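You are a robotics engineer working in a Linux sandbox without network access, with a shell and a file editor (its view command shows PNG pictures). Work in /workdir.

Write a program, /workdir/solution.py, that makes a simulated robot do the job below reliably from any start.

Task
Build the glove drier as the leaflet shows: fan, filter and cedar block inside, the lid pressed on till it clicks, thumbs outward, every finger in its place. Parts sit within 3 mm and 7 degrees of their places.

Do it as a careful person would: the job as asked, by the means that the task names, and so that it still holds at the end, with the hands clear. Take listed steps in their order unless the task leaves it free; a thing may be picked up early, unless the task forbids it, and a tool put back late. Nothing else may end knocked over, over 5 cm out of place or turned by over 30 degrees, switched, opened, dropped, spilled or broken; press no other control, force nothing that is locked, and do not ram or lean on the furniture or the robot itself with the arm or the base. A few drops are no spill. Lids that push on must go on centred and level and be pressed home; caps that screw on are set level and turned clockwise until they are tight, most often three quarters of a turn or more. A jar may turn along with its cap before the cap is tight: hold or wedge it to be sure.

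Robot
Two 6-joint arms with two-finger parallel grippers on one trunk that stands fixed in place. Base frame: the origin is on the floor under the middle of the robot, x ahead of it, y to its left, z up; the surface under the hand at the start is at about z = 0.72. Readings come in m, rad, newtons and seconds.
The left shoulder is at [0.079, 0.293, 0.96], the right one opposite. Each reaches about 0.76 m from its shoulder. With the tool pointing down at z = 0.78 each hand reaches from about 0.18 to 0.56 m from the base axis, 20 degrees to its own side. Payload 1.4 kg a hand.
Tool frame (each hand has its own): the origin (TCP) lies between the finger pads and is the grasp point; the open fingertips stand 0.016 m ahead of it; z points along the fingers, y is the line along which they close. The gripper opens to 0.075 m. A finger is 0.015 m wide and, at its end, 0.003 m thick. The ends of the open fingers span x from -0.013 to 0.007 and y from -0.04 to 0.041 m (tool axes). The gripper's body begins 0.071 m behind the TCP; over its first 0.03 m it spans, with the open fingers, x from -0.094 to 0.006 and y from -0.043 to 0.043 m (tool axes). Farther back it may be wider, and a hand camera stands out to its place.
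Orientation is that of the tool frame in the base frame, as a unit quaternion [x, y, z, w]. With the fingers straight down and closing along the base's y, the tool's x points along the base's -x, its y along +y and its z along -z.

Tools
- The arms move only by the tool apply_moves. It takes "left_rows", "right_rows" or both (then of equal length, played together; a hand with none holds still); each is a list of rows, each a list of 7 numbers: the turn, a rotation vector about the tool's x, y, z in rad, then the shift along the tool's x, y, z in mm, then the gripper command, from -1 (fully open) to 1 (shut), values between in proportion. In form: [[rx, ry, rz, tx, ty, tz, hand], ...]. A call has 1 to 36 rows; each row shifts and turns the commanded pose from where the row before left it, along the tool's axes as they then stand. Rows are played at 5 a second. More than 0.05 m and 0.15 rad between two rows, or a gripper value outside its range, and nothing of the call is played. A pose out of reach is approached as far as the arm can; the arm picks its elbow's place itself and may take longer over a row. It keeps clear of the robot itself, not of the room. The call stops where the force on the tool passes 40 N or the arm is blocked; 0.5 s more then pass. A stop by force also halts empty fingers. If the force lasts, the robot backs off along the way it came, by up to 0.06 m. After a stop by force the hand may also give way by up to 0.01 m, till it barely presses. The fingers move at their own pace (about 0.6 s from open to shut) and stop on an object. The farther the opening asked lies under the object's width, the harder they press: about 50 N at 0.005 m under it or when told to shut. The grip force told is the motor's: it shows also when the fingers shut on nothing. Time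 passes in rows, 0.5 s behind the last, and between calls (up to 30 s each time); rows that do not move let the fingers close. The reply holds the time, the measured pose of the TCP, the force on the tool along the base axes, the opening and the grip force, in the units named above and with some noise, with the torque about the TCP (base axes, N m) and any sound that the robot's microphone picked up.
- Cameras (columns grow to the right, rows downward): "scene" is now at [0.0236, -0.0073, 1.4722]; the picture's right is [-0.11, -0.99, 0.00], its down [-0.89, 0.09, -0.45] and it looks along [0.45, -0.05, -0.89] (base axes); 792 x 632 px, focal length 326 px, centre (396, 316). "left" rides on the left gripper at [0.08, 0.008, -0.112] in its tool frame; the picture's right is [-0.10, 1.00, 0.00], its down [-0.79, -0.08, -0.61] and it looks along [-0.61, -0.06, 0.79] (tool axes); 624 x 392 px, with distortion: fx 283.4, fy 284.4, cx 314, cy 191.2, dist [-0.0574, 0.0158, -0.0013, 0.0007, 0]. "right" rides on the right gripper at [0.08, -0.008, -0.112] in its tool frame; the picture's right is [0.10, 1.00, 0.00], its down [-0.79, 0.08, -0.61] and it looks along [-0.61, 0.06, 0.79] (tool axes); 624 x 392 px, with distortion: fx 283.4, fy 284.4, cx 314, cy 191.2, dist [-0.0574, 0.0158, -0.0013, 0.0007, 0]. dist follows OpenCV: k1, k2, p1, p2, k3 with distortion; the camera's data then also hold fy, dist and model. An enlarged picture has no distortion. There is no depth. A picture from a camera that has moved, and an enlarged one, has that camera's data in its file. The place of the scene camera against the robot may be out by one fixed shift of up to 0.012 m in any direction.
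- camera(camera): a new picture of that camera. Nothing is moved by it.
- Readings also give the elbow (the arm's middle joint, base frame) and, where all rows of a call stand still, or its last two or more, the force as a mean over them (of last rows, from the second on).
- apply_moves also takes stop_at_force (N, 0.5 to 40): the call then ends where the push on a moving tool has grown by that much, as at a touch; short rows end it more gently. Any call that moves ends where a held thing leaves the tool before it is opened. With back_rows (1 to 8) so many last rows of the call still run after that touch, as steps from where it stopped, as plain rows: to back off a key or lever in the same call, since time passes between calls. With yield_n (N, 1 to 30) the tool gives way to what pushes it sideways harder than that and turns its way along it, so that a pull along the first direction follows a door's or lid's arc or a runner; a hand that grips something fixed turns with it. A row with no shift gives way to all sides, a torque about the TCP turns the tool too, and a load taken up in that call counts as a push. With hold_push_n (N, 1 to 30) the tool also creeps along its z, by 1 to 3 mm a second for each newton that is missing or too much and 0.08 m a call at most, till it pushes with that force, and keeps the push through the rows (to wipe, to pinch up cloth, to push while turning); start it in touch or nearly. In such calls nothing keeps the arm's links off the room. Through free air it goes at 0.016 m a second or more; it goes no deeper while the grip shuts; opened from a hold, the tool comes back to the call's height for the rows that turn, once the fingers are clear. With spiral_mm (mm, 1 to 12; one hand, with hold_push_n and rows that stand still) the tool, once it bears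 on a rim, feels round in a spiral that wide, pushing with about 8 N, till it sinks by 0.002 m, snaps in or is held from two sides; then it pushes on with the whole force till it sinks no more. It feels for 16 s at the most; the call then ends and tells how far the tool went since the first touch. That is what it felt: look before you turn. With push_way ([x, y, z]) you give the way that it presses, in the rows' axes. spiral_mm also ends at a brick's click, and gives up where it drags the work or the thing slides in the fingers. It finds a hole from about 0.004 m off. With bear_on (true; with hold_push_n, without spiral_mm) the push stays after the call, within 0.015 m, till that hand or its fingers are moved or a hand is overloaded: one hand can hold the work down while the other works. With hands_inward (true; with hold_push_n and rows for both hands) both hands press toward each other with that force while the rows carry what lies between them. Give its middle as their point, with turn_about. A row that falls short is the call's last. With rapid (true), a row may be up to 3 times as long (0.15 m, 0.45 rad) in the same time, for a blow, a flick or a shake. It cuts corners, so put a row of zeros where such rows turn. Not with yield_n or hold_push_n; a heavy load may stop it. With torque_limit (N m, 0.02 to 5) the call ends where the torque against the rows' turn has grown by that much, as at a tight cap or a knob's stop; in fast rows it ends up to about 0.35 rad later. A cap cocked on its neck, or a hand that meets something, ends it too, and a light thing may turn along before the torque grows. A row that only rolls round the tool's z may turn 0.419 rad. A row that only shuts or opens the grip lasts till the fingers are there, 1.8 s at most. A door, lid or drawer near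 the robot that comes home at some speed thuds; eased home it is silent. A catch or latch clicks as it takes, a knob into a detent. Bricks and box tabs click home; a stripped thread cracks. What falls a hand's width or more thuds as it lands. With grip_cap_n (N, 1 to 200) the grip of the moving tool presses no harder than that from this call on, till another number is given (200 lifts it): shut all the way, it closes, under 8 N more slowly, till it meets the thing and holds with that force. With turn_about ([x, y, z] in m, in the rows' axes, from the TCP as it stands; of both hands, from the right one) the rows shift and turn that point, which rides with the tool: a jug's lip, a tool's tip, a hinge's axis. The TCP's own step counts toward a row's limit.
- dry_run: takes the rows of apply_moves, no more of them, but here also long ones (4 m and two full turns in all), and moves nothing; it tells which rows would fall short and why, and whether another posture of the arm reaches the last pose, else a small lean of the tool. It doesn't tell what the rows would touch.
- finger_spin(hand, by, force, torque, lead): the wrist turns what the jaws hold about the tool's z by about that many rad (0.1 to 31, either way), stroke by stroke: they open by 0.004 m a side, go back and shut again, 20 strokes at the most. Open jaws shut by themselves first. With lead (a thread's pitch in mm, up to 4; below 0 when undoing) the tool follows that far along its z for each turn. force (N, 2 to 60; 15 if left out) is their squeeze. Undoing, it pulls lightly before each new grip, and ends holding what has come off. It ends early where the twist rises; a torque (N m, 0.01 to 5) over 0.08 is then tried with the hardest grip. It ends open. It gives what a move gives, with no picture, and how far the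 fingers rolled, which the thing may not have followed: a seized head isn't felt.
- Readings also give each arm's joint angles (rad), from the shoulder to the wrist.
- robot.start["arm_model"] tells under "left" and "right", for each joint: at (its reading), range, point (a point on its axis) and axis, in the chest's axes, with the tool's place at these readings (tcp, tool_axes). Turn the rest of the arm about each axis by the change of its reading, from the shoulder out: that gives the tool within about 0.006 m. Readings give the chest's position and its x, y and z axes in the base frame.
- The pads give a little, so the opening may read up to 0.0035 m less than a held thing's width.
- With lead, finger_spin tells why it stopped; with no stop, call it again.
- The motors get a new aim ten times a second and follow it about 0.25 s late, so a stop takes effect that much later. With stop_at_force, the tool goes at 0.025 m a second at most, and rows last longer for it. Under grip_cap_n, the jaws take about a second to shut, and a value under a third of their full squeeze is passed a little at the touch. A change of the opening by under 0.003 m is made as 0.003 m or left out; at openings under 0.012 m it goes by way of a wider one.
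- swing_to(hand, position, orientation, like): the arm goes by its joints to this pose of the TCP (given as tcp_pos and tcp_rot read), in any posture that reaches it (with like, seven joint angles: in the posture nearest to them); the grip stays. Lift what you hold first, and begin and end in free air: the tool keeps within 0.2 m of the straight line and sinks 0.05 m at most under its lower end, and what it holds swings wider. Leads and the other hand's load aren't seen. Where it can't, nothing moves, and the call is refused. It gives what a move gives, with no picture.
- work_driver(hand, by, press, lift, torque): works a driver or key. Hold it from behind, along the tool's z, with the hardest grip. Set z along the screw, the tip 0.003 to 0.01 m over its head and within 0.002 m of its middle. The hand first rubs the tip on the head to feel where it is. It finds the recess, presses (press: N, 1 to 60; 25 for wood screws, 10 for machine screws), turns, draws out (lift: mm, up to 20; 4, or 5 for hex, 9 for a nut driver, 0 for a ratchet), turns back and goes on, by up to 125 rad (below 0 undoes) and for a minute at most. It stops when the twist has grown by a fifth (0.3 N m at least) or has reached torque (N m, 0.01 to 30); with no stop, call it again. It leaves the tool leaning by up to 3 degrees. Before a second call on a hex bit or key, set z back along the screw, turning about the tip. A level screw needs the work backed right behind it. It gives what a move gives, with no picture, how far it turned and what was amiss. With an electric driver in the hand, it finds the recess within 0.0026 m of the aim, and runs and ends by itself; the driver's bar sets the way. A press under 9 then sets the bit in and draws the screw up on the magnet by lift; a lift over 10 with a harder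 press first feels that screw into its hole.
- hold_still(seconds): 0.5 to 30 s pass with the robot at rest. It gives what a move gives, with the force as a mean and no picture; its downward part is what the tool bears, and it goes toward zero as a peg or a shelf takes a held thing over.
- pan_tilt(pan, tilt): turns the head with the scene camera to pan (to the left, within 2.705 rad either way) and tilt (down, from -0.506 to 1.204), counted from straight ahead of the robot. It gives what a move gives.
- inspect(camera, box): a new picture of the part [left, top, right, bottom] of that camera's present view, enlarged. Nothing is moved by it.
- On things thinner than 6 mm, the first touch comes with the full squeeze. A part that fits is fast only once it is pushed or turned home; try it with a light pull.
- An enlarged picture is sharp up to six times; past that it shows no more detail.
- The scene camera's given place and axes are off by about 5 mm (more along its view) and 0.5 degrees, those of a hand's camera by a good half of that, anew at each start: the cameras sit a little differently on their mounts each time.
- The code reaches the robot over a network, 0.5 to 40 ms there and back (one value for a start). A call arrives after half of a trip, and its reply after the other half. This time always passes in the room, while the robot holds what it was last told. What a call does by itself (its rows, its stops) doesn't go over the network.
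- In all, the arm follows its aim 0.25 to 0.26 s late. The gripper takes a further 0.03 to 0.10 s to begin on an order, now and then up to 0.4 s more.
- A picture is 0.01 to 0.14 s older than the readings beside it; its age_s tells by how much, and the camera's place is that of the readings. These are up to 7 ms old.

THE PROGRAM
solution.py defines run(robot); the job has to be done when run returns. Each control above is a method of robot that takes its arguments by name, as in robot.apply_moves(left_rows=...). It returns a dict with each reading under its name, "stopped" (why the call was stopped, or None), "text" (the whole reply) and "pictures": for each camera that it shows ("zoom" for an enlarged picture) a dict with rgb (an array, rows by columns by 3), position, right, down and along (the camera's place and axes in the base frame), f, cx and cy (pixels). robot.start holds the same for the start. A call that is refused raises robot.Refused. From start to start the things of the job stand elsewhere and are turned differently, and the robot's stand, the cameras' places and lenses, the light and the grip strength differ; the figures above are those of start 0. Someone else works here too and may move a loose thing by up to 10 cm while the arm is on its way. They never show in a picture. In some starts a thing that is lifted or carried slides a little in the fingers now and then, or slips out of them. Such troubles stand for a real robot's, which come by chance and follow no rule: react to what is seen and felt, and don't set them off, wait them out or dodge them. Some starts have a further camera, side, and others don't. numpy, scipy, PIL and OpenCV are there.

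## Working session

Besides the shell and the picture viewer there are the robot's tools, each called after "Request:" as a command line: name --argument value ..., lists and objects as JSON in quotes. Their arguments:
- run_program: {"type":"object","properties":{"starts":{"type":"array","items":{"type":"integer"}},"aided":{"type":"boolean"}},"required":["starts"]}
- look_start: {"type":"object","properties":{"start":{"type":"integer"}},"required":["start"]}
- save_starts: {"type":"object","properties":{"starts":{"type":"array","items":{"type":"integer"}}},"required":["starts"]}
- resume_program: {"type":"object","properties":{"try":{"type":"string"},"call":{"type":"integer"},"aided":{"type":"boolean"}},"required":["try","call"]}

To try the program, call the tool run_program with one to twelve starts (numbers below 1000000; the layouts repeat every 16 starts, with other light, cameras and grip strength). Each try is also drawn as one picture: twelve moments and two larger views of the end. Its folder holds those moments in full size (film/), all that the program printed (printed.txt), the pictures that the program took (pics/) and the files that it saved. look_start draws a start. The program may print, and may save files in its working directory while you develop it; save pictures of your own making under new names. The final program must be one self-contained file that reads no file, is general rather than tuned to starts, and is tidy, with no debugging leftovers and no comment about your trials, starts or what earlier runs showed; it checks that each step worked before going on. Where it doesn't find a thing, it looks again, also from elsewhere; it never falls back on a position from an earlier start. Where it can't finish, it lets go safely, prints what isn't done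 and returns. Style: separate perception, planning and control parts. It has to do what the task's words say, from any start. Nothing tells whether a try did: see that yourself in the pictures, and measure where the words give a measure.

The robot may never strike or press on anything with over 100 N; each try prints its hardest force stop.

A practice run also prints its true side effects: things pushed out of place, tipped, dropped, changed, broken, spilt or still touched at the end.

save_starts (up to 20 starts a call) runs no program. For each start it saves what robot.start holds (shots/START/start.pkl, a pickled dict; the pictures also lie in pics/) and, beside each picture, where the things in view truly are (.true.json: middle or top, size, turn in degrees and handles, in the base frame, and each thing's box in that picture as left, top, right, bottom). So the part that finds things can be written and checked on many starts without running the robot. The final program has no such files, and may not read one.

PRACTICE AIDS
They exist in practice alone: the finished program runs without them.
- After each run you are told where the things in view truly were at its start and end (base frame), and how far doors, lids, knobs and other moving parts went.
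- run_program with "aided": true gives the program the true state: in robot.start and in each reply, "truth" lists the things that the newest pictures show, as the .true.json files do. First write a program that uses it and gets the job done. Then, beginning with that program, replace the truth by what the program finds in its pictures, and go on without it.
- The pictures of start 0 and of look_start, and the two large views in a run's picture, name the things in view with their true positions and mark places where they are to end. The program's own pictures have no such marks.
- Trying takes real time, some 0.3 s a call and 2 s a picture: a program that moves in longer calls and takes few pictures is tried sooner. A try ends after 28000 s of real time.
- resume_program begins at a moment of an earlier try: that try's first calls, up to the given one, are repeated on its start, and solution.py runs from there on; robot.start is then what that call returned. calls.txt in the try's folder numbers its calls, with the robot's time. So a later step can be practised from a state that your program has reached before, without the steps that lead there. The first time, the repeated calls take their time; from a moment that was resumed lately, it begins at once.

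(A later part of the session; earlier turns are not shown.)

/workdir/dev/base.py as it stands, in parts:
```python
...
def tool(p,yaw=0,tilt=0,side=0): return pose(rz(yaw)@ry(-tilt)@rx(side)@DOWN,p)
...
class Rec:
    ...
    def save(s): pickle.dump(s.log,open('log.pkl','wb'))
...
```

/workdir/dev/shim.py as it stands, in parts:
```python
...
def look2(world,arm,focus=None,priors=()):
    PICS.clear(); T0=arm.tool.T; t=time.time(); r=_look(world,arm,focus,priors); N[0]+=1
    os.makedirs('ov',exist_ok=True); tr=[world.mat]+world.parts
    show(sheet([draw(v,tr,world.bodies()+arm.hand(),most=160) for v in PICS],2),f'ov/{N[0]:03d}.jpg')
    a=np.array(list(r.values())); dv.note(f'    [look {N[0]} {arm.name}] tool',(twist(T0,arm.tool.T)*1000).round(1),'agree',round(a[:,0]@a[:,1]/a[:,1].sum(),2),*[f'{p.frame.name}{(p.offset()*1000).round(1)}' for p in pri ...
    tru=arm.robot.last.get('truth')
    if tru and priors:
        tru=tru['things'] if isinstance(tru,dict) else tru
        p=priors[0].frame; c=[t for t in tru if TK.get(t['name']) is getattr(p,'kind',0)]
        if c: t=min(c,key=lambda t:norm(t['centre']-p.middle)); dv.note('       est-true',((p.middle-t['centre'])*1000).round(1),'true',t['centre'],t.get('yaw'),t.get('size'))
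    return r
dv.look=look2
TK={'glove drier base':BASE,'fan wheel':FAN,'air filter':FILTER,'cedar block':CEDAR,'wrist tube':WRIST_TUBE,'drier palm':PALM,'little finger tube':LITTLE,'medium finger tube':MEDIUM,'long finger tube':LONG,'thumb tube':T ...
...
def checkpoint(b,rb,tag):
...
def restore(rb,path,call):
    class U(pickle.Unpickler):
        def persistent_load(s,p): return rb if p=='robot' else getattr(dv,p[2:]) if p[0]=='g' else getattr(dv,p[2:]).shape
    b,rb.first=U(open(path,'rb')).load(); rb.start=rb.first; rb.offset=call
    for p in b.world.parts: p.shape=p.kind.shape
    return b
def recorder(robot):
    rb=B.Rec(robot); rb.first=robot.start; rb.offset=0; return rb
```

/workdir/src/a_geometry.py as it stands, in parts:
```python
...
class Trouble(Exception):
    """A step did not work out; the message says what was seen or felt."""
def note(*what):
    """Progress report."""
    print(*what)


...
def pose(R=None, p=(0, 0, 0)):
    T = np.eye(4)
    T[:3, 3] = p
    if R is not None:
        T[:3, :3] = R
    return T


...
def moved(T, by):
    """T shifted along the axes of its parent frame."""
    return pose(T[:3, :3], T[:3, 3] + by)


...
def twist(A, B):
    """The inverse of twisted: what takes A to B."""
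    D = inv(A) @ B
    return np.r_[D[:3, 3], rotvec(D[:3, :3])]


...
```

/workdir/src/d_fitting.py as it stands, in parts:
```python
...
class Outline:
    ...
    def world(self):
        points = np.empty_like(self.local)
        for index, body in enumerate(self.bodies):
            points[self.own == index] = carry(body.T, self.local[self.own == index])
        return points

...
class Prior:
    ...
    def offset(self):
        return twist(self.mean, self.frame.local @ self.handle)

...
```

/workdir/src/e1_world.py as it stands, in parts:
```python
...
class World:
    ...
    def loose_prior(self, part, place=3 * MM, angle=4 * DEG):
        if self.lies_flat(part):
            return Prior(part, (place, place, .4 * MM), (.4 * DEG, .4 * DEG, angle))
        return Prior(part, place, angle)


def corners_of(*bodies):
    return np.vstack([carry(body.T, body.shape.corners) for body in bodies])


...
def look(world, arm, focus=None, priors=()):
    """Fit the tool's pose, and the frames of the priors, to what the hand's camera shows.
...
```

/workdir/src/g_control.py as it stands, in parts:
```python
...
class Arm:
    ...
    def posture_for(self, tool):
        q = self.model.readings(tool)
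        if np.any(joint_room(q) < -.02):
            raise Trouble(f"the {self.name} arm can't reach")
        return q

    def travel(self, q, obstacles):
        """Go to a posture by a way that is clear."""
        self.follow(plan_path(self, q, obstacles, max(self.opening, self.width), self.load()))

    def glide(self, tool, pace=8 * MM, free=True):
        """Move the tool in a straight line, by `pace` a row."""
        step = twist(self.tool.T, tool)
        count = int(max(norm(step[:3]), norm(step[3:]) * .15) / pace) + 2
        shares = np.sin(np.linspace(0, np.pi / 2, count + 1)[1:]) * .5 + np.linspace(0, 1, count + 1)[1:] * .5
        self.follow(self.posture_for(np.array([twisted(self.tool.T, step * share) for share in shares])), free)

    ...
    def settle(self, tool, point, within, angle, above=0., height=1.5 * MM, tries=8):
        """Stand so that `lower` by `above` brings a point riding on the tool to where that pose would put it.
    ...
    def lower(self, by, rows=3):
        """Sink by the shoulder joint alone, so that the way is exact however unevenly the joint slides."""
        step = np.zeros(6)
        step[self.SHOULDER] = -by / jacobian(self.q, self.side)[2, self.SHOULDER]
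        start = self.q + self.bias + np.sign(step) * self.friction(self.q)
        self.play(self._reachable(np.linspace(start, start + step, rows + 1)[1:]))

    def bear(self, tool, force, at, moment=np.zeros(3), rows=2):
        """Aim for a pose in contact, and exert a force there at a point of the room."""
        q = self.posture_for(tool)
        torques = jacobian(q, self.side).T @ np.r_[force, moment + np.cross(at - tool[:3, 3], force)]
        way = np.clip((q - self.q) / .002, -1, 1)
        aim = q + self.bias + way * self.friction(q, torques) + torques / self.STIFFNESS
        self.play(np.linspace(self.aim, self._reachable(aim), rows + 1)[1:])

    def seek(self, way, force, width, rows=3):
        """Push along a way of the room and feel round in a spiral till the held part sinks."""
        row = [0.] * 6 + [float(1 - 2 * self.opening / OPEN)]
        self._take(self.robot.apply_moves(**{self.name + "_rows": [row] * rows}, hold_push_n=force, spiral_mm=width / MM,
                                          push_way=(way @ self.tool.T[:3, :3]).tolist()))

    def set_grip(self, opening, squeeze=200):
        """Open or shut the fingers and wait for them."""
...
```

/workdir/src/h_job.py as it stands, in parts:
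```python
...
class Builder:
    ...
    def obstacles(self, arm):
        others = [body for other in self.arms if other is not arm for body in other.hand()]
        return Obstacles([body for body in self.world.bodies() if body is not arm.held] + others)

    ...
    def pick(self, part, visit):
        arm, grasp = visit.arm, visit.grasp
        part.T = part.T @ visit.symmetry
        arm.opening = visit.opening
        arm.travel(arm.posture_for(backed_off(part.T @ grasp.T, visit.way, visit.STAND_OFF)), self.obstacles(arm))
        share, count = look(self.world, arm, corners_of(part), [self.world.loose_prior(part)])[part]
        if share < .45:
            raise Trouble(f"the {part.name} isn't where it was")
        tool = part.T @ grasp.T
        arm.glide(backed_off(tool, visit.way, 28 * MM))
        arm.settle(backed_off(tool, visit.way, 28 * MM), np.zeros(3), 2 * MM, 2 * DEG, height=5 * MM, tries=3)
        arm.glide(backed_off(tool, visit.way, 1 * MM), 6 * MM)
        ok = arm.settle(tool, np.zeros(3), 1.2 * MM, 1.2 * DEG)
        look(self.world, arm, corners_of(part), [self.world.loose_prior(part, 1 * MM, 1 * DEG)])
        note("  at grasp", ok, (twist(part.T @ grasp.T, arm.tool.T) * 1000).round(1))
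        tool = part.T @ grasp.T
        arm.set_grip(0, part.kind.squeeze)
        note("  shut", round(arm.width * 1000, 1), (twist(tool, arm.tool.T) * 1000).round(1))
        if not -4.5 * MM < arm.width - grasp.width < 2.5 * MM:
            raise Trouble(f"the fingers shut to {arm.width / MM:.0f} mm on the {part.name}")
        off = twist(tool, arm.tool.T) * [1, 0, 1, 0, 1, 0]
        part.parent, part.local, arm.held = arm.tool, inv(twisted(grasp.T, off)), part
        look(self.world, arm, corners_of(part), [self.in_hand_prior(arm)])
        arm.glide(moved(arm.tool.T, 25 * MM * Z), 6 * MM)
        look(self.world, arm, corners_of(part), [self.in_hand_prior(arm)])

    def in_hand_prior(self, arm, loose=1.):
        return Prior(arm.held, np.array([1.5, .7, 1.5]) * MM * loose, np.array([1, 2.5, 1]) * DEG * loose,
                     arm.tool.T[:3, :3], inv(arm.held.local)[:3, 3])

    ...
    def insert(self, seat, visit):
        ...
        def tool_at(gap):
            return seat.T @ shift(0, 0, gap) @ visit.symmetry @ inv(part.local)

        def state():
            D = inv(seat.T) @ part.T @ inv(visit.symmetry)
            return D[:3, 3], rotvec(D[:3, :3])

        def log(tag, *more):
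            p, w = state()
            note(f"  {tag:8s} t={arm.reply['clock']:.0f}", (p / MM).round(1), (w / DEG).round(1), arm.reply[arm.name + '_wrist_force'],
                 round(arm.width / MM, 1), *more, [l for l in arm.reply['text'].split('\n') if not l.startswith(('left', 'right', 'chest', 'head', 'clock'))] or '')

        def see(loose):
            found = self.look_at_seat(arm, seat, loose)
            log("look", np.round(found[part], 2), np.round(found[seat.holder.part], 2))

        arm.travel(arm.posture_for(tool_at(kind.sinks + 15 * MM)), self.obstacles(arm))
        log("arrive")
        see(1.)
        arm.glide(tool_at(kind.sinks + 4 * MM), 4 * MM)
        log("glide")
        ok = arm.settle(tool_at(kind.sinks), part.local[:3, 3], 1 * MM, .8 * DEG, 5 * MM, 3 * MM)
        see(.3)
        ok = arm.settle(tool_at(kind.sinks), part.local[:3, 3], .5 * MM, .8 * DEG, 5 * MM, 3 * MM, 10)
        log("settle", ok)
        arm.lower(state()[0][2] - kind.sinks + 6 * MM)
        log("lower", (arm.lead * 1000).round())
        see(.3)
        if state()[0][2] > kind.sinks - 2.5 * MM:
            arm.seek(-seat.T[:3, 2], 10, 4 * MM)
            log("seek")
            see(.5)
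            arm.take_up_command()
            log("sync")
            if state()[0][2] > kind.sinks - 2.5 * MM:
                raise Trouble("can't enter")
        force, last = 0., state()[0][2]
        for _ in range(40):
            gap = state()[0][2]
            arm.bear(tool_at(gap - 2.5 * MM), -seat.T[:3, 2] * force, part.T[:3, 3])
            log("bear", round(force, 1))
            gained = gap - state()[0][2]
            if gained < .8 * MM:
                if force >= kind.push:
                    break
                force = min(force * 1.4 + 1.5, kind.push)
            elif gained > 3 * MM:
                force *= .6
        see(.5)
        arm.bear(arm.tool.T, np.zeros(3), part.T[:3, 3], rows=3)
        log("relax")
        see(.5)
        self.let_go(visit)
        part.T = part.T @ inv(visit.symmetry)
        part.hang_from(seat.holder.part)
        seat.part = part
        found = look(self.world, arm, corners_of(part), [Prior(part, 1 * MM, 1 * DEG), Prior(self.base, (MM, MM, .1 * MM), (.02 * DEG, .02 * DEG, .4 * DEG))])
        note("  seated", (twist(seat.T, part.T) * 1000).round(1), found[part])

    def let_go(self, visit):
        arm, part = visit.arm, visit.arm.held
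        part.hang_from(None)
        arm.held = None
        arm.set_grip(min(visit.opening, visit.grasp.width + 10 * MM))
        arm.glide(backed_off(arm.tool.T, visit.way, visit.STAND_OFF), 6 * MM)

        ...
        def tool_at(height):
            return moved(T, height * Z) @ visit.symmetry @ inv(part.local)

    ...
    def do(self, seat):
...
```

Request:
resume_program --try "011_start0" --call 40 --aided true

```text
start 0: the program ran to its end; ended at 278 s after 229 calls; force stops 0; side effects: gd lid is still touched; picture: runs/014_start0/film.png
truly, at the start (base frame, m): glove drier base middle [0.47, 0.0, 0.752], turned -90.0 degrees; fan wheel middle [0.417, 0.377, 0.741], turned 118.0 degrees; air filter middle [0.407, -0.45, 0.743], turned -176.0 degrees; cedar block middle [0.262, -0.438, 0.741], turned -174.0 degrees; wrist tube middle [0.248, 0.256, 0.758], turned 47.0 degrees; drier palm middle [0.303, 0.202, 0.768], turned 180.0 degrees; little finger tube middle [0.615, 0.081, 0.745], turned -97.0 degrees; medium finger tube middle [0.33, 0.286, 0.761], turned 118.0 degrees; long finger tube middle [0.525, 0.195, 0.766], turned -90.0 degrees; medium finger tube middle [0.589, -0.013, 0.752], turned 60.0 degrees; thumb tube middle [0.302, 0.339, 0.753], turned 152.0 degrees; wrist tube middle [0.254, -0.376, 0.758], turned 45.0 degrees; drier palm middle [0.392, -0.288, 0.768], turned 68.0 degrees; little finger tube middle [0.422, -0.165, 0.754], turned 26.0 degrees; medium finger tube middle [0.575, 0.128, 0.761], turned -97.0 degrees; long finger tube middle [0.525, -0.395, 0.766], turned -90.0 degrees
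truly, at the end (base frame, m): glove drier base middle [0.47, 0.0, 0.752], turned -90.0 degrees; fan wheel middle [0.47, 0.0, 0.753], turned 166.0 degrees; wrist tube middle [0.248, 0.256, 0.758], turned 47.0 degrees; drier palm middle [0.303, 0.202, 0.768], turned 180.0 degrees; little finger tube middle [0.615, 0.081, 0.745], turned -97.0 degrees; medium finger tube middle [0.33, 0.286, 0.761], turned 118.0 degrees; long finger tube middle [0.525, 0.195, 0.766], turned -90.0 degrees; medium finger tube middle [0.589, -0.013, 0.752], turned 60.0 degrees; thumb tube middle [0.302, 0.339, 0.753], turned 152.0 degrees; drier palm middle [0.392, -0.288, 0.768], turned 68.0 degrees; little finger tube middle [0.422, -0.165, 0.754], turned 26.0 degrees; medium finger tube middle [0.575, 0.128, 0.761], turned -97.0 degrees; long finger tube middle [0.525, -0.395, 0.766], turned -90.0 degrees; medium finger tube middle [0.565, -0.148, 0.761], turned 60.0 degrees; thumb tube middle [0.479, -0.294, 0.753], turned -70.0 degrees; glove drier lid middle [0.491, 0.008, 0.796], turned 93.0 degrees
```

```bash
cd /workdir; cat runs/014_start0/log.txt | cut -c1-330
```

```text
CHECKPOINT 0 call 40
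cedar block right cost 4.33  grasp z [ 0.61  0.   -0.79] y [0. 1. 0.] 0.068 0 0.068 0
    [look 1 right] tool [ 0.6  2.3  2.3 -1.6  6.   3.6] agree 0.65 cedar block[-0.5  0.2 -0.   0.3  0.6  1.7] 1.2s
       est-true [-0.4 -0.1 -0. ] true [0.262, -0.438, 0.741] -174.0 [0.05, 0.03, 0.024]
    [look 2 right] tool [ 0.1  0.3 -0.6 -2.9  2.8 -0.2] agree 0.58 cedar block[ 0.  0.  0. -0. -0.  0.] 1.0s
       est-true [-0.4 -0.1 -0. ] true [0.262, -0.438, 0.741] -174.0 [0.05, 0.03, 0.024]
  at grasp True [-0.3  0.8 -1.4 -4.4 -2.6  0.5]
  shut 49.0 [-0.   0.6 -0.8 -3.5 -2.2  0.8]
    [look 3 right] tool [-0.   0.2 -0.1 -0.6  0.2 -0.1] agree 0.55 cedar block[-0. -0. -0. -0.  0. -0.] 1.1s
       est-true [-0.5 -0.   0. ] true [0.263, -0.438, 0.741] -174.0 [0.05, 0.03, 0.024]
    [look 4 right] tool [-0.2  0.4  0.3 -1.5  0.3  0.9] agree 0.74 cedar block[ -0.4   0.1   1.4   1.4 -27.6   0.6] 1.1s
       est-true [ 0.2 -1.7 -1.3] true [0.263, -0.438, 0.766] -174.0 [0.05, 0.03, 0.024]
  arrive   t=76 [-4.8 -1.9 17.5] [-0.8  0.8  0. ] [-0.7, 0.0, 1.4] 49.0 
    [look 5 right] tool [-0.6 -0.8  1.2 -0.2  4.5 -2.1] agree 0.78 cedar block[-1.3 -0.   0.1 12.1 63.  10.2] 1.7s
       est-true [ 1.6 -0.7 -0.5] true [0.465, 0.086, 0.767] -90.0 [0.05, 0.03, 0.024]
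  look     t=76 [-5.  -2.  17.6] [-1.2  4.6 -0.4] [-0.7, 0.0, 1.4] 49.0 [  0.95 264.  ] [  0.65 308.  ] 
  glide    t=79 [-2.2  0.7  8.9] [-0.1  0.6 -0.1] [3.1, 4.7, -2.0] 49.0 
    [look 6 right] tool [ 0.1 -0.1  0.1  0.2 -1.8 -3.1] agree 0.77 cedar block[-0.   0.  -0.   0.8  1.7 -1. ] 1.6s
       est-true [ 1.8 -0.8 -0.6] true [0.469, 0.089, 0.76] -90.0 [0.05, 0.03, 0.024]
  look     t=82 [ 0.2  1.1 10.5] [-0.1 -0.1 -0.1] [1.5, 0.3, -0.4] 49.0 [  0.95 204.  ] [  0.6 272. ] 
  settle   t=84 [ 0.6  0.8 10.6] [-0.2 -0.3 -0.2] [-0.1, 0.2, 0.0] 49.0 True 
  lower    t=85 [-0.2 -0.1  7.6] [-0.5 -0.1 -0.2] [-1.5, -1.3, 3.4] 49.0 [ 0. 42. -1.  1.  0.  0.] 
    [look 7 right] tool [-0.3 -0.3 -0.3 -0.1 -0.9  0.6] agree 0.76 cedar block[-0.   0.  -0.   0.1  2.4 -0.7] 1.3s
       est-true [ 1.4 -0.2 -0. ] true [0.469, 0.087, 0.757] -90.0 [0.05, 0.03, 0.024]
  look     t=85 [-0.3 -0.6  8.1] [-0.5  0.  -0.4] [-1.5, -1.3, 3.4] 49.0 [  0.93 196.  ] [  0.58 247.  ] 
  seek     t=88 [1.7 0.  0.7] [-0.4 -0.4 -0.5] [-1.2, -0.5, 3.1] 49.0 ['the right tool went since the first touch: [0.0014, 0.0008, -0.0084]', 'stopped in row 3 (right hand): it sank and bears again, or is held from two sides; the commanded pose is now the measured one']
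    [look 8 right] tool [ 0.8  0.3  0.5 -0.2  1.2 -0.3] agree 0.72 cedar block[ 0.   0.   0.  -3.5 -1.7  3.8] 1.6s
       est-true [ 1.9 -0.2 -0.3] true [0.47, 0.088, 0.749] -90.0 [0.05, 0.03, 0.024]
  look     t=88 [ 0.8  0.1 -0.2] [-0.1 -0.4 -0.5] [-1.2, -0.5, 3.1] 49.0 [ 0.98 80.  ] [  0.54 211.  ] ['the right tool went since the first touch: [0.0014, 0.0008, -0.0084]', 'stopped in row 3 (right hand): it sank and bears again, or is held from two sides; the commanded pose is now the measured one']
  sync     t=90 [ 0.8  0.1 -0.3] [-0.1 -0.4 -0.5] [-0.7, -1.0, 0.9] 49.0 
  bear     t=90 [ 0.8  0.1 -0.9] [-0.2 -0.4 -0.3] [-2.1, -1.4, 4.2] 49.0 0.0 
  bear     t=92 [ 0.5  0.  -1.6] [-0.2 -0.3 -0.2] [-1.6, -0.8, 6.8] 49.0 1.5 
  bear     t=92 [ 0.2  0.2 -2.5] [-0.1 -0.2 -0.2] [-0.7, 2.8, 9.9] 49.0 3.6 
  bear     t=93 [ 0.  -0.  -2.8] [-0.2 -0.2 -0.2] [-0.5, 1.0, 9.8] 49.0 3.6 
  bear     t=94 [-0.1  0.2 -3.6] [-0.1 -0.1 -0.1] [-1.6, 1.4, 13.3] 49.0 6.5 
  bear     t=95 [-0.   0.3 -4. ] [-0.  -0.2 -0.1] [-2.3, 0.2, 11.5] 49.0 6.5 
  bear     t=96 [-0.3  0.4 -4.2] [-0.  -0.1 -0. ] [-3.2, -0.4, 12.4] 49.0 8 
    [look 9 right] tool [-2.8 -0.2 -1.6  0.8 -9.4  2.6] agree 0.62 cedar block[ 0.   0.  -0.   0.   1.  -0.5] 1.5s
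       est-true [ 1.  -1.  -1.3] true [0.471, 0.089, 0.749] -90.0 [0.05, 0.03, 0.024]
  look     t=96 [ 0.9  0.2 -1.2] [ 0.  -0.6 -0.1] [-3.2, -0.4, 12.4] 49.0 [ 0.97 70.  ] [  0.37 206.  ] 
  relax    t=98 [ 1.7 -0.1 -0.1] [-0.  -0.8 -0.2] [-0.7, 1.8, 3.4] 49.0 
    [look 10 right] tool [ 0.7  0.6  0.3 -1.   2.7 -1.3] agree 0.7 cedar block[-0.  -0.  -0.   0.5  1.5  0.1] 1.4s
       est-true [ 1.4 -0.8 -0.9] true [0.471, 0.089, 0.749] -90.0 [0.05, 0.03, 0.024]
  look     t=98 [ 1.4  0.5 -0.7] [-0.1 -0.6 -0.2] [-0.7, 1.8, 3.4] 49.0 [ 0.99 74.  ] [  0.55 209.  ] 
    [look 11 right] tool [ 1.1 -1.2  0.8  4.1  3.3 -0.5] agree 0.77 cedar block[-0.2  0.1 -0.   1.7 18.9  8.7] 1.5s
       est-true [ 1.3 -0.6 -0.9] true [0.471, 0.089, 0.749] -90.0 [0.05, 0.03, 0.024]
  seated [ 1.   0.7 -0.7  0.6  9.2  5.9] (np.float64(0.9038358932483015), np.float64(208.0))
CHECKPOINT 1 call 91
filter right cost 0.23  grasp z [ 0.26  0.   -0.97] y [0. 1. 0.] 0.026000000000000002 0 0.026000000000000002 0
    [look 12 right] tool [-0.9 -1.6  1.1  3.1 -2.5  0.2] agree 0.71 filter[ -3.2   4.   -0.4  -9.6 181.4  60.7] 1.4s
       est-true [-3.8  7.8 -0.4] true [0.407, -0.45, 0.743] -176.0 [0.008, 0.101, 0.03]
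    [look 13 right] tool [ 0.5  1.  -0.8 -3.9 -0.7 -0.3] agree 0.69 filter[ 1.   0.8 -1.1 11.3 30.6 -2.1] 1.4s
       est-true [-2.8  8.6 -1.5] true [0.407, -0.45, 0.743] -176.0 [0.008, 0.101, 0.03]
  at grasp True [  0.3  -0.1  -0.2 -36.4 -28.    6.5]
  shut 7.5 [  0.1   0.1  -1.  -38.3 -27.5   7.1]
    [look 14 right] tool [-0.4 -0.1 -0.1  0.3  0.2 -0.3] agree 0.71 filter[-0.7  0.1 -1.5 30.2 29.5 13.1] 1.4s
       est-true [-1.3  8.4  0.2] true [0.406, -0.45, 0.743] -176.0 [0.008, 0.101, 0.03]
    [look 15 right] tool [-0.2  0.6 -0.2 -0.4 -1.2  0.8] agree 0.74 filter[ -1.5   0.1  -0.3 -25.8  26.2   7.9] 1.6s
       est-true [-1.   7.5  0. ] true [0.406, -0.45, 0.768] -176.0 [0.008, 0.101, 0.03]
  arrive   t=128 [-0.4 -1.1 54.1] [-0.3  0.1 -0.3] [0.6, -0.2, 1.4] 7.5 
    [look 16 right] tool [ 0.3  1.2  0.1  1.9  3.3 -0.1] agree 0.84 filter[ -4.9  -0.7  -2.2 -25.3 107.6 -10.6] 1.8s
       est-true [-5.2 -0.5  3.2] true [0.478, -0.08, 0.806] -89.0 [0.008, 0.101, 0.03]
  look     t=128 [ 1.  -0.9 57.4] [0.7 6.5 0.6] [0.6, -0.2, 1.4] 7.5 [  0.63 320.  ] [  0.87 320.  ] 
  glide    t=130 [-2.4 -0.1 39.7] [0.2 0.4 0.3] [3.2, 1.8, -1.5] 7.5 
    [look 17 right] tool [-0.6 -0.7 -0.1  2.3 -2.9  1.5] agree 0.79 filter[-0.   0.   0.1 -1.6 -0.4  0. ] 1.6s
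       est-true [-5.6 -0.4  2.8] true [0.477, -0.079, 0.79] -90.0 [0.008, 0.101, 0.03]
  look     t=132 [ 2.1  0.2 41. ] [ 0.4 -0.6  0.1] [1.2, 0.2, -0.4] 7.5 [  0.63 320.  ] [  0.85 320.  ] 
  settle   t=138 [ 0.8  1.  40.7] [ 0.7 -0.3  0.3] [0.9, 0.5, 0.0] 7.5 True 
  lower    t=139 [ 0.8  0.6 39.3] [ 0.6 -0.2  0.3] [-1.9, -0.7, 3.5] 7.5 [ 0. 39. -1.  2.  2.  0.] 
    [look 18 right] tool [ 0.4  0.7  0.  -1.8  0.3 -0.4] agree 0.79 filter[-0.1 -0.  -0.  -1.4 -0.5 -0. ] 1.7s
       est-true [-5.  -0.3  2.1] true [0.475, -0.078, 0.789] -90.0 [0.008, 0.101, 0.03]
  look     t=139 [ 0.6  1.6 39.2] [ 0.8 -0.2  0.4] [-1.9, -0.7, 3.5] 7.5 [  0.66 320.  ] [  0.85 320.  ] 
  seek     t=145 [ 4.7  3.8 20. ] [ 1.4 -1.2  0.4] [-2.5, 0.3, 3.5] 7.5 ['the right tool went since the first touch: [-0.0013, 0.0003, -0.0191]', 'stopped in row 3 (right hand): it sank and bears again, or is held from two sides; the commanded pose is now the measured one']
    [look 19 right] tool [ 0.7  0.6  0.3  1.8 -1.5 -3. ] agree 0.63 filter[ -0.2   0.5  -0.1  -5.5  -8.9 -17.2] 2.0s
       est-true [-6.4 -0.1 -0.5] true [0.48, -0.075, 0.772] -90.0 [0.008, 0.101, 0.03]
  look     t=145 [ 3.7  4.3 19.7] [ 1.1 -1.8  1.3] [-2.5, 0.3, 3.5] 7.5 [  0.44 312.  ] [  0.66 320.  ] ['the right tool went since the first touch: [-0.0013, 0.0003, -0.0191]', 'stopped in row 3 (right hand): it sank and bears again, or is held from two sides; the commanded pose is now the measured one']
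  sync     t=146 [ 3.8  4.1 19.7] [ 1.  -1.8  1.2] [-2.3, 0.4, 1.5] 7.5 
  bear     t=147 [ 2.1  3.2 19.3] [ 0.6 -0.6  0.2] [-3.2, -0.4, 0.7] 7.5 0.0 
  bear     t=148 [ 1.6  2.9 19.2] [ 0.4 -0.4  0.2] [-3.6, -0.8, 3.5] 7.5 1.5 
  bear     t=149 [ 1.3  2.7 18.5] [ 0.4 -0.3  0.2] [-1.4, 1.0, 7.6] 7.5 3.6 
  bear     t=150 [ 1.1  2.3 17.6] [ 0.3 -0.2  0.2] [-0.9, 1.1, 8.4] 7.5 6.5 
  bear     t=151 [ 1.4  2.5 17.6] [ 0.4 -0.3  0.2] [-1.8, 0.6, 8.6] 7.5 6.5 
  bear     t=152 [ 1.3  2.4 17.5] [ 0.3 -0.3  0.2] [-1.5, 0.7, 9.8] 7.5 8 
    [look 20 right] tool [-2.   1.  -1.5 -3.  -5.2  1.1] agree 0.63 filter[ -0.1   0.   -0.    0.8 -12.4  -1.2] 1.8s
       est-true [-6.1  0.3 -0.3] true [0.479, -0.076, 0.772] -91.0 [0.008, 0.101, 0.03]
  look     t=152 [ 3.3  4.2 19.9] [ 0.4 -1.3  0.2] [-1.5, 0.7, 9.8] 7.5 [  0.42 310.  ] [  0.67 320.  ] 
  relax    t=153 [ 3.5  4.5 20.2] [ 0.5 -1.3  0.2] [-0.6, -0.2, 3.3] 7.5 
    [look 21 right] tool [ 0.1 -0.2  0.1  0.9  0.2  0.4] agree 0.62 filter[-0.1  0.  -0.   0.  -6.   0.1] 1.8s
       est-true [-5.9  0.4 -0.1] true [0.479, -0.076, 0.772] -91.0 [0.008, 0.101, 0.03]
  look     t=153 [ 3.3  3.6 20.2] [ 0.4 -1.6  0.3] [-0.6, -0.2, 3.3] 7.5 [  0.41 310.  ] [  0.69 320.  ] 
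    [look 22 right] tool [ 1.3 -0.9  0.5  2.7  5.6  2.8] agree 0.83 filter[  0.3   0.3  -0.9  10.3 -18.2   1.2] 1.5s
       est-true [-5.   0.6 -1.1] true [0.479, -0.076, 0.772] -91.0 [0.008, 0.101, 0.03]
  seated [  3.8   4.1  19.2  18.  -46.9   5.7] (np.float64(0.875), np.float64(320.0))
CHECKPOINT 2 call 147
fan left cost 1.24  grasp z [-0.38  0.   -0.92] y [-0. -1. -0.] 0.07400000000000001 0 0.07400000000000001 0
    [look 23 left] tool [ 0.2 -0.6  0.8 -8.3 -8.8  3.9] agree 0.59 fan[-0.1 -0.6 -0.4 -9.3 -7.9  0. ] 2.1s
       est-true [ 0.  -0.2 -0.4] true [0.417, 0.377, 0.741] 118.0 [0.056, 0.056, 0.024]
    [look 24 left] tool [-1.  -0.1  0.3  1.4  6.2 -0.8] agree 0.69 fan[-0.5 -1.2 -0.1  2.2  2.1 -0. ] 1.7s
       est-true [-0.5 -1.4 -0.5] true [0.417, 0.377, 0.741] 118.0 [0.056, 0.056, 0.024]
  at grasp True [ 1.6  0.1  0.7  5.6 -1.9  8.8]
  shut 53.7 [ 1.8  0.   0.4  4.7 -1.8  3.3]
    [look 25 left] tool [-0.4  0.2 -0.1  0.1  1.   0.4] agree 0.66 fan[ 0.4 -0.1 -0.3  0.   2.8 -0. ] 1.9s
       est-true [-0.5 -1.2 -0.2] true [0.417, 0.377, 0.741] 119.0 [0.056, 0.056, 0.024]
    [look 26 left] tool [-0.2  0.4 -0.1  0.6  0.6  1.2] agree 0.62 fan[-0.1 -0.   0.2  0.1 -1.1 -0. ] 1.9s
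       est-true [-0.1 -0.9 -0.4] true [0.417, 0.377, 0.764] 119.0 [0.056, 0.056, 0.024]
  arrive   t=188 [-6.1  1.6 30.7] [ 0.2  0.5 -0.3] [0.3, 0.7, 1.5] 53.7 
    [look 27 left] tool [-0.8  0.1  0.3  1.4  7.6  1. ] agree 0.7 fan[  0.1   0.1   1.2   7.2 -39.8  -3. ] 1.9s
       est-true [ 1.1 -0.2 -1.4] true [0.465, 0.002, 0.784] 166.0 [0.056, 0.056, 0.024]
  look     t=188 [-4.4  1.4 29.7] [-1.2 -0.8 -0.3] [0.3, 0.7, 1.5] 53.7 [  0.85 260.  ] [  0.82 320.  ] 
  glide    t=190 [-5.   1.8 20.9] [ 0.1  0.2 -0.2] [-3.3, 2.8, 0.5] 53.7 
    [look 28 left] tool [-0.5  0.2  0.2 -2.  -3.1  0.4] agree 0.67 fan[-0.1 -0.  -0.1  1.4 -3.  -0.6] 1.8s
       est-true [ 2.3 -0.8 -1.6] true [0.469, 0.0, 0.779] 167.0 [0.056, 0.056, 0.024]
  look     t=196 [ 0.4 -1.  24.6] [-0.7 -1.  -0.3] [-2.9, 2.7, 1.1] 53.7 [  0.83 260.  ] [  0.76 320.  ] 
  settle   t=204 [-2.2  1.7 21.1] [-0.5 -0.7 -0.2] [3.3, -2.8, 0.0] 53.7 False 
  lower    t=206 [-1.8  1.6 20.1] [-0.6 -0.8 -0.2] [0.9, -1.0, 7.7] 53.7 [ 2. 37. -2.  6. -0. -0.] 
    [look 29 left] tool [-0.5 -1.4 -0.6  1.   0.4 -1.1] agree 0.69 fan[-0.1 -0.   0.   0.4 -0.7 -0.2] 1.5s
       est-true [ 1.7 -1.6 -1.2] true [0.467, 0.002, 0.775] 167.0 [0.056, 0.056, 0.024]
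  look     t=206 [-1.9  0.4 20.8] [-0.7 -0.8 -0.2] [0.9, -1.0, 7.7] 53.7 [  0.77 258.  ] [  0.82 320.  ] 
  seek     t=212 [ 1.4 -1.5 -0.1] [-1.  -1.3 -0.2] [0.3, -0.1, 2.5] 53.7 ['the left tool went since the first touch: [0.0028, -0.0017, -0.022]', 'stopped in row 3 (left hand): it sank and bears again, or is held from two sides; the commanded pose is now the measured one']
    [look 30 left] tool [ 0.6 -0.1  1.2  0.  -0.   0.1] agree 0.63 fan[ 0.5 -0.  -0.5 -1.6 -5.2  0.5] 1.8s
       est-true [ 1.2 -1.1 -1.2] true [0.47, 0.0, 0.753] 167.0 [0.056, 0.056, 0.024]
  look     t=212 [ 0.8 -0.9 -1.1] [-1.1 -1.6 -0.3] [0.3, -0.1, 2.5] 53.7 [  0.62 212.  ] [  0.71 217.  ] ['the left tool went since the first touch: [0.0028, -0.0017, -0.022]', 'stopped in row 3 (left hand): it sank and bears again, or is held from two sides; the commanded pose is now the measured one']
  sync     t=214 [ 0.9 -1.  -1. ] [-1.1 -1.6 -0.2] [-1.2, 0.8, -1.0] 53.7 
  bear     t=215 [ 0.3 -0.7 -1.4] [-0.2 -0.3 -0.1] [-3.8, 4.1, 1.7] 53.7 0.0 
  bear     t=216 [ 0.1 -0.5 -1.8] [ 0.  -0.  -0.1] [-3.7, 2.4, 3.7] 53.7 1.5 
  bear     t=217 [-0.3 -0.2 -2.3] [ 0.   0.  -0.1] [0.8, -0.4, 9.5] 53.7 3.6 
  bear     t=218 [-0.8  0.  -3. ] [ 0.1  0.2 -0.1] [-1.0, 1.1, 10.2] 53.7 6.5 
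  bear     t=218 [-0.9  0.  -3.3] [ 0.1  0.1 -0.1] [1.0, -1.1, 12.1] 53.7 8 
    [look 31 left] tool [-1.6  0.3 -1.4 -1.2 -4.7 -2. ] agree 0.64 fan[  0.4   0.1  -0.4   1.8 -34.1  -0.9] 1.7s
       est-true [ 0.7 -0.5 -1.3] true [0.47, 0.0, 0.753] 167.0 [0.056, 0.056, 0.024]
  look     t=218 [ 0.4 -0.3 -1.1] [-1.1 -1.7  0. ] [1.0, -1.1, 12.1] 53.7 [  0.69 220.  ] [  0.72 207.  ] 
  relax    t=220 [ 1.2 -0.9  0.8] [-1.3 -1.9  0. ] [-0.6, 0.4, 0.9] 53.7 
    [look 32 left] tool [ 1.4  0.1  1.5 -0.4  2.8  0.1] agree 0.63 fan[ 0.   0.  -0.   0.9 -0.2 -0.3] 1.6s
       est-true [ 0.8 -0.6 -1.3] true [0.47, 0.0, 0.753] 167.0 [0.056, 0.056, 0.024]
  look     t=220 [ 0.5 -0.3 -1. ] [-1.2 -1.8  0. ] [-0.6, 0.4, 0.9] 53.7 [  0.67 222.  ] [  0.76 213.  ] 
    [look 33 left] tool [ 1.5 -0.1  0.2 -1.2  3.8 -1. ] agree 0.78 fan[ 0.5 -0.2 -0.3 -3.  -2.7 -0. ] 1.5s
       est-true [ 1.2 -1.1 -1.6] true [0.47, 0.0, 0.753] 166.0 [0.056, 0.056, 0.024]
  seated [  1.1  -0.6  -1.3 -24.3 -33.7   0.3] (np.float64(0.8450186406421881), np.float64(320.0))
CHECKPOINT 3 call 213
lid right cost 0.79  grasp z [ 0.19  0.33 -0.92] y [-0.87  0.5   0.  ] 0.046 0 0.046 0
    [look 34 right] tool [ 0.3 -0.2 -0.1 -1.1  1.9 -0.5] agree 0.73 lid[ 0.5 -0.5 -0.2 -0.2  3.1  2. ] 1.6s
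    [look 35 right] tool [ 0.1 -1.6 -0.  -1.3 -5.5 -6. ] agree 0.65 lid[ 0.9 -0.9 -0.5  4.8 -0.   2.9] 1.5s
  at grasp False [-0.6 -5.8  0.   9.8 -7.8 -0.1]
  shut 26.7 [-0.8 -5.5 -0.   8.4 -7.9 -0.1]
    [look 36 right] tool [ 0.4  1.1  0.4 -6.  -1.6 -3. ] agree 0.75 lid[-0.2 -0.  -0.1 -2.9 -0.7  0.3] 1.6s
    [look 37 right] tool [ 0.8  0.1  0.8 -3.4  3.6 -3.1] agree 0.74 lid[ 0.   0.   0.   0.2 -0.5 -0.6] 1.7s
  arrive   t=255 [ 7.9 -0.9 33. ] [-0.2 -1.2 -1.3] [-3.9, -0.3, 4.7] 26.7 
    [look 38 right] tool [-0.3  0.7 -0.7  5.2  3.  -0.7] agree 0.87 lid[-0.1  0.   0.   6.2 14.5 -1.7] 1.8s
  look     t=255 [ 7.2 -1.7 33.7] [-1.4 -1.2 -1.2] [-3.9, -0.3, 4.7] 26.7 [  0.72 320.  ] [  0.97 137.  ] 
  glide    t=258 [13.4  0.6 22.4] [-0.1 -2.9 -0.2] [-0.8, 0.6, 9.8] 27.0 
    [look 39 right] tool [-0.5 -1.7 -1.3  5.1 -2.4  1.2] agree 0.65 lid[ 0.2  0.   0.2 -0.   9.3  1.1] 1.6s
  look     t=264 [16.2  1.9 25.9] [-0.  -3.2 -0.4] [-3.5, -3.7, 3.5] 27.0 [  0.1 320. ] [  0.92 152.  ] 
  settle   t=272 [15.9  6.6 25.4] [ 1.1 -3.5  0.2] [2.6, 2.5, 5.0] 27.0 False 
  lower    t=273 [20.7  8.1 25. ] [ 1.2 -4.1  0.2] [-4.2, -1.5, 7.3] 27.0 [ 6. 60. 18.  5. -8.  4.] 
    [look 40 right] tool [-1.   0.6  0.3  2.7 -2.1  0.2] agree 0.65 lid[ 0.1 -0.  -0.1 -0.4  2.9 -1. ] 1.6s
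  look     t=273 [21.   8.8 25.3] [ 1.1 -4.2  0.2] [-4.2, -1.5, 7.3] 27.0 [  0.18 320.  ] [  0.85 158.  ] 
  seek     t=277 [22.2  8.3 11.6] [ 4.8 -3.6  0. ] [-1.0, -0.4, 2.7] 26.7 ['the right tool went since the first touch: [-0.0001, -0.0016, -0.0139]', 'stopped in row 3 (right hand): it sank and bears again, or is held from two sides; the commanded pose is now the measured one']
    [look 41 right] tool [ 0.5  1.3 -0.4 -0.8 -2.4  1.4] agree 0.65 lid[ 0.7  0.2  0.7 -3.4 17.  -1. ] 1.5s
  look     t=277 [20.3  8.5 10.6] [ 4.2 -3.   0.2] [-1.0, -0.4, 2.7] 26.7 [  0.21 320.  ] [  0.9 154. ] ['the right tool went since the first touch: [-0.0001, -0.0016, -0.0139]', 'stopped in row 3 (right hand): it sank and bears again, or is held from two sides; the commanded pose is now the measured one']
  sync     t=278 [20.5  8.5 11. ] [ 4.2 -3.   0.2] [-0.9, -0.1, 1.0] 26.7 
Traceback (most recent call last):
  File "solution.py", line 7, in run
    for k,seat in enumerate(b.steps[:13]): checkpoint(b,rb,k); b.do(seat)
                                                               ~~~~^^^^^^
  File "/workdir/src/h_job.py", line 174, in do
    self.insert(seat, second)
    ~~~~~~~~~~~^^^^^^^^^^^^^^
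  File "/workdir/src/h_job.py", line 117, in insert
    raise Trouble("can't enter")
dv.Trouble: can't enter
```

```bash
cd /workdir/runs/014_start0; python -c "
import cv2,numpy as np
ims=[cv2.imread(f'ov/{k:03d}.jpg') for k in (12,16,22)]
cv2.imwrite('/tmp/a.png',np.vstack(ims))"
```

```text
(no output)
```

View /tmp/a.png

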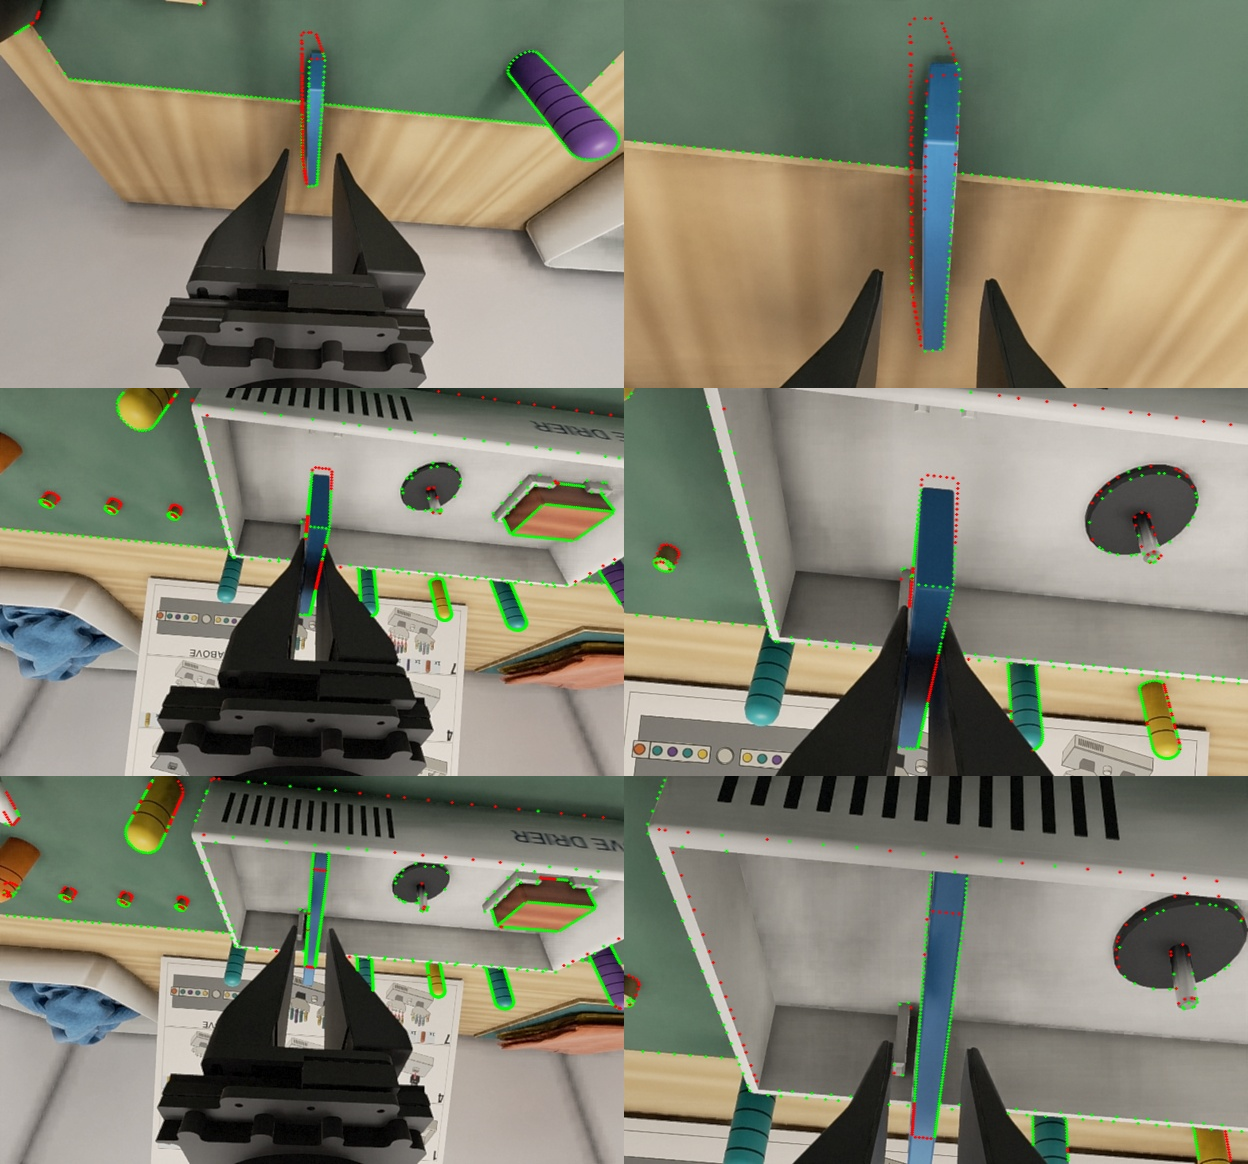

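```bash
cd /workdir
python - <<'E'
s=open('src/h_job.py').read()
a=s.index('        arm.travel(arm.posture_for(tool_at(kind.sinks + 15 * MM))'); b=s.index('        self.let_go(visit)\n        part.T = part.T @ inv')
s=s[:a]+'''        arm.travel(arm.posture_for(tool_at(kind.sinks + 15 * MM)), self.obstacles(arm))
        log("arrive")
        see(1.)
        arm.glide(tool_at(kind.sinks + 7 * MM), 3 * MM)
        ok = arm.settle(tool_at(kind.sinks), part.local[:3, 3], 1 * MM, .8 * DEG, 6 * MM, 3 * MM, 5)
        see(.3)
        ok = arm.settle(tool_at(kind.sinks), part.local[:3, 3], .8 * MM, .8 * DEG, 6 * MM, 3 * MM, 8)
        log("settle", ok)
        arm.lower(state()[0][2] - kind.sinks + 3 * MM)
        log("lower")
        for _ in range(2):
            arm.seek(-seat.T[:3, 2], 10, 4 * MM)
            log("seek")
            see(.5)
            if state()[0][2] < 2 * MM:
                break
        if state()[0][2] > kind.sinks - 2.5 * MM:
            raise Trouble("can't enter")
        T = arm.tool.T
        for force in (5, 10, 15, 20, 25, 30) if kind.push > 10 else ():
            arm.bear(tool_at(state()[0][2] - MM), -seat.T[:3, 2] * force, part.T[:3, 3], rows=3)
            log("bear", round(force, 1))
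        if kind.push > 10:
            arm.bear(arm.tool.T, np.zeros(3), part.T[:3, 3], rows=4)
            log("relax")
            see(.5)
'''+s[b:]
s=s.replace('''        self.let_go(visit)
        part.T = part.T @ inv''','''        self.let_go(visit)
        log("free")
        part.T = part.T @ inv''')
s=s.replace('''[l for l in arm.reply['text'].split('\\n') if not l.startswith(('left', 'right', 'chest', 'head', 'clock'))] or '')''','''[l[-60:] if 'went' in l else l[:70] for l in arm.reply['text'].split('\\n') if tag != 'look' and not l.startswith(('left', 'right', 'chest', 'head', 'clock'))] or '')''')
s=s.replace('''        look(self.world, arm, corners_of(part), [self.in_hand_prior(arm)])
        arm.glide(moved(arm.tool.T, 25 * MM * Z), 6 * MM)''','''        arm.glide(moved(arm.tool.T, 25 * MM * Z), 6 * MM)''')
s=s.replace('''        look(self.world, arm, corners_of(part), [self.world.loose_prior(part, 1 * MM, 1 * DEG)])
        note("  at grasp"''','''        note("  at grasp"''')
open('src/h_job.py','w').write(s)
s=open('src/g_control.py').read()
s=s.replace('''push_way=(way @ self.tool.T[:3, :3]).tolist()))
''','''push_way=(way @ self.tool.T[:3, :3]).tolist()))
        self.aim = self.q
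''')
open('src/g_control.py','w').write(s)
s=open('dev/shim.py').read()
s=s.replace("dv.note(f'    [look {N[0]} {arm.name}] tool',","dv.note(f'    [{N[0]}]',").replace(",f'{time.time()-t:.1f}s')",",*EXTRA)")
i=s.index("    tru=arm.robot.last"); j=s.index("    return r\ndv.look")
blk=s[i:j]; s=s[:i]+s[j:]
blk=blk.replace("dv.note('       est-true',((p.middle-t['centre'])*1000).round(1),'true',t['centre'],t.get('yaw'),t.get('size'))","EXTRA=['e-t',((p.middle-t['centre'])*1000).round(1),t['centre'],t.get('yaw'),t.get('tilt')]")
k=s.index("    a=np.array(list(r.values()))")
s=s[:k]+"    EXTRA=[]\n"+blk+s[k:]
s=s.replace("(twist(T0,arm.tool.T)*1000).round(1),'agree'","(twist(T0,arm.tool.T)*1000).round().astype(int),'ag'").replace("f'{p.frame.name}{(p.offset()*1000).round(1)}'","f'{(p.offset()*1000).round().astype(int)}'")
s=s.replace("TK={","TK={'glove drier lid':LID,")
open('dev/shim.py','w').write(s)
E
cat > solution.py <<'E'
import sys; sys.path.insert(0,'/workdir/dev')
from shim import *
def run(robot):
    rb=recorder(robot)
    try:
        b=restore(rb,'/workdir/runs/014_start0/ck_1.pkl',91)
        f=[p for p in b.world.parts if p.kind is FILTER][0]
        R=rot(Z*-86*DEG)@rot(Y*9*DEG); f.T=pose(R,np.array([.407,-.45,.743])-R@f.shape.centre)
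        for k,seat in list(enumerate(b.steps[:13]))[1:]: checkpoint(b,rb,k); b.do(seat)
    except Exception: dv.note(traceback.format_exc())
    finally: rb.save()
E
```

```text
(no output)
```

Request:
resume_program --try "014_start0" --call 91 --aided true

```text
start 0: the program ran to its end; ended at 284 s after 127 calls; force stops 0; side effects: gd lid is still touched; picture: runs/015_start0/film.png
truly, at the start (base frame, m): glove drier base middle [0.47, 0.0, 0.752], turned -90.0 degrees; fan wheel middle [0.417, 0.377, 0.741], turned 118.0 degrees; air filter middle [0.407, -0.45, 0.743], turned -176.0 degrees; cedar block middle [0.262, -0.438, 0.741], turned -174.0 degrees; wrist tube middle [0.248, 0.256, 0.758], turned 47.0 degrees; drier palm middle [0.303, 0.202, 0.768], turned 180.0 degrees; little finger tube middle [0.615, 0.081, 0.745], turned -97.0 degrees; medium finger tube middle [0.33, 0.286, 0.761], turned 118.0 degrees; long finger tube middle [0.525, 0.195, 0.766], turned -90.0 degrees; medium finger tube middle [0.589, -0.013, 0.752], turned 60.0 degrees; thumb tube middle [0.302, 0.339, 0.753], turned 152.0 degrees; wrist tube middle [0.254, -0.376, 0.758], turned 45.0 degrees; drier palm middle [0.392, -0.288, 0.768], turned 68.0 degrees; little finger tube middle [0.422, -0.165, 0.754], turned 26.0 degrees; medium finger tube middle [0.575, 0.128, 0.761], turned -97.0 degrees; long finger tube middle [0.525, -0.395, 0.766], turned -90.0 degrees
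truly, at the end (base frame, m): glove drier base middle [0.471, 0.001, 0.752], turned -90.0 degrees; fan wheel middle [0.471, 0.0, 0.753], turned 166.0 degrees; air filter middle [0.47, -0.08, 0.77], turned -88.0 degrees; wrist tube middle [0.248, 0.256, 0.758], turned 47.0 degrees; drier palm middle [0.303, 0.202, 0.768], turned 180.0 degrees; little finger tube middle [0.615, 0.081, 0.745], turned -97.0 degrees; medium finger tube middle [0.33, 0.286, 0.761], turned 118.0 degrees; long finger tube middle [0.525, 0.195, 0.766], turned -90.0 degrees; medium finger tube middle [0.589, -0.013, 0.752], turned 60.0 degrees; thumb tube middle [0.302, 0.339, 0.753], turned 152.0 degrees; wrist tube middle [0.254, -0.376, 0.758], turned 45.0 degrees; drier palm middle [0.392, -0.288, 0.768], turned 68.0 degrees; little finger tube middle [0.422, -0.165, 0.754], turned 26.0 degrees; medium finger tube middle [0.575, 0.128, 0.761], turned -97.0 degrees; medium finger tube middle [0.565, -0.148, 0.761], turned 60.0 degrees; thumb tube middle [0.479, -0.294, 0.753], turned -70.0 degrees
```

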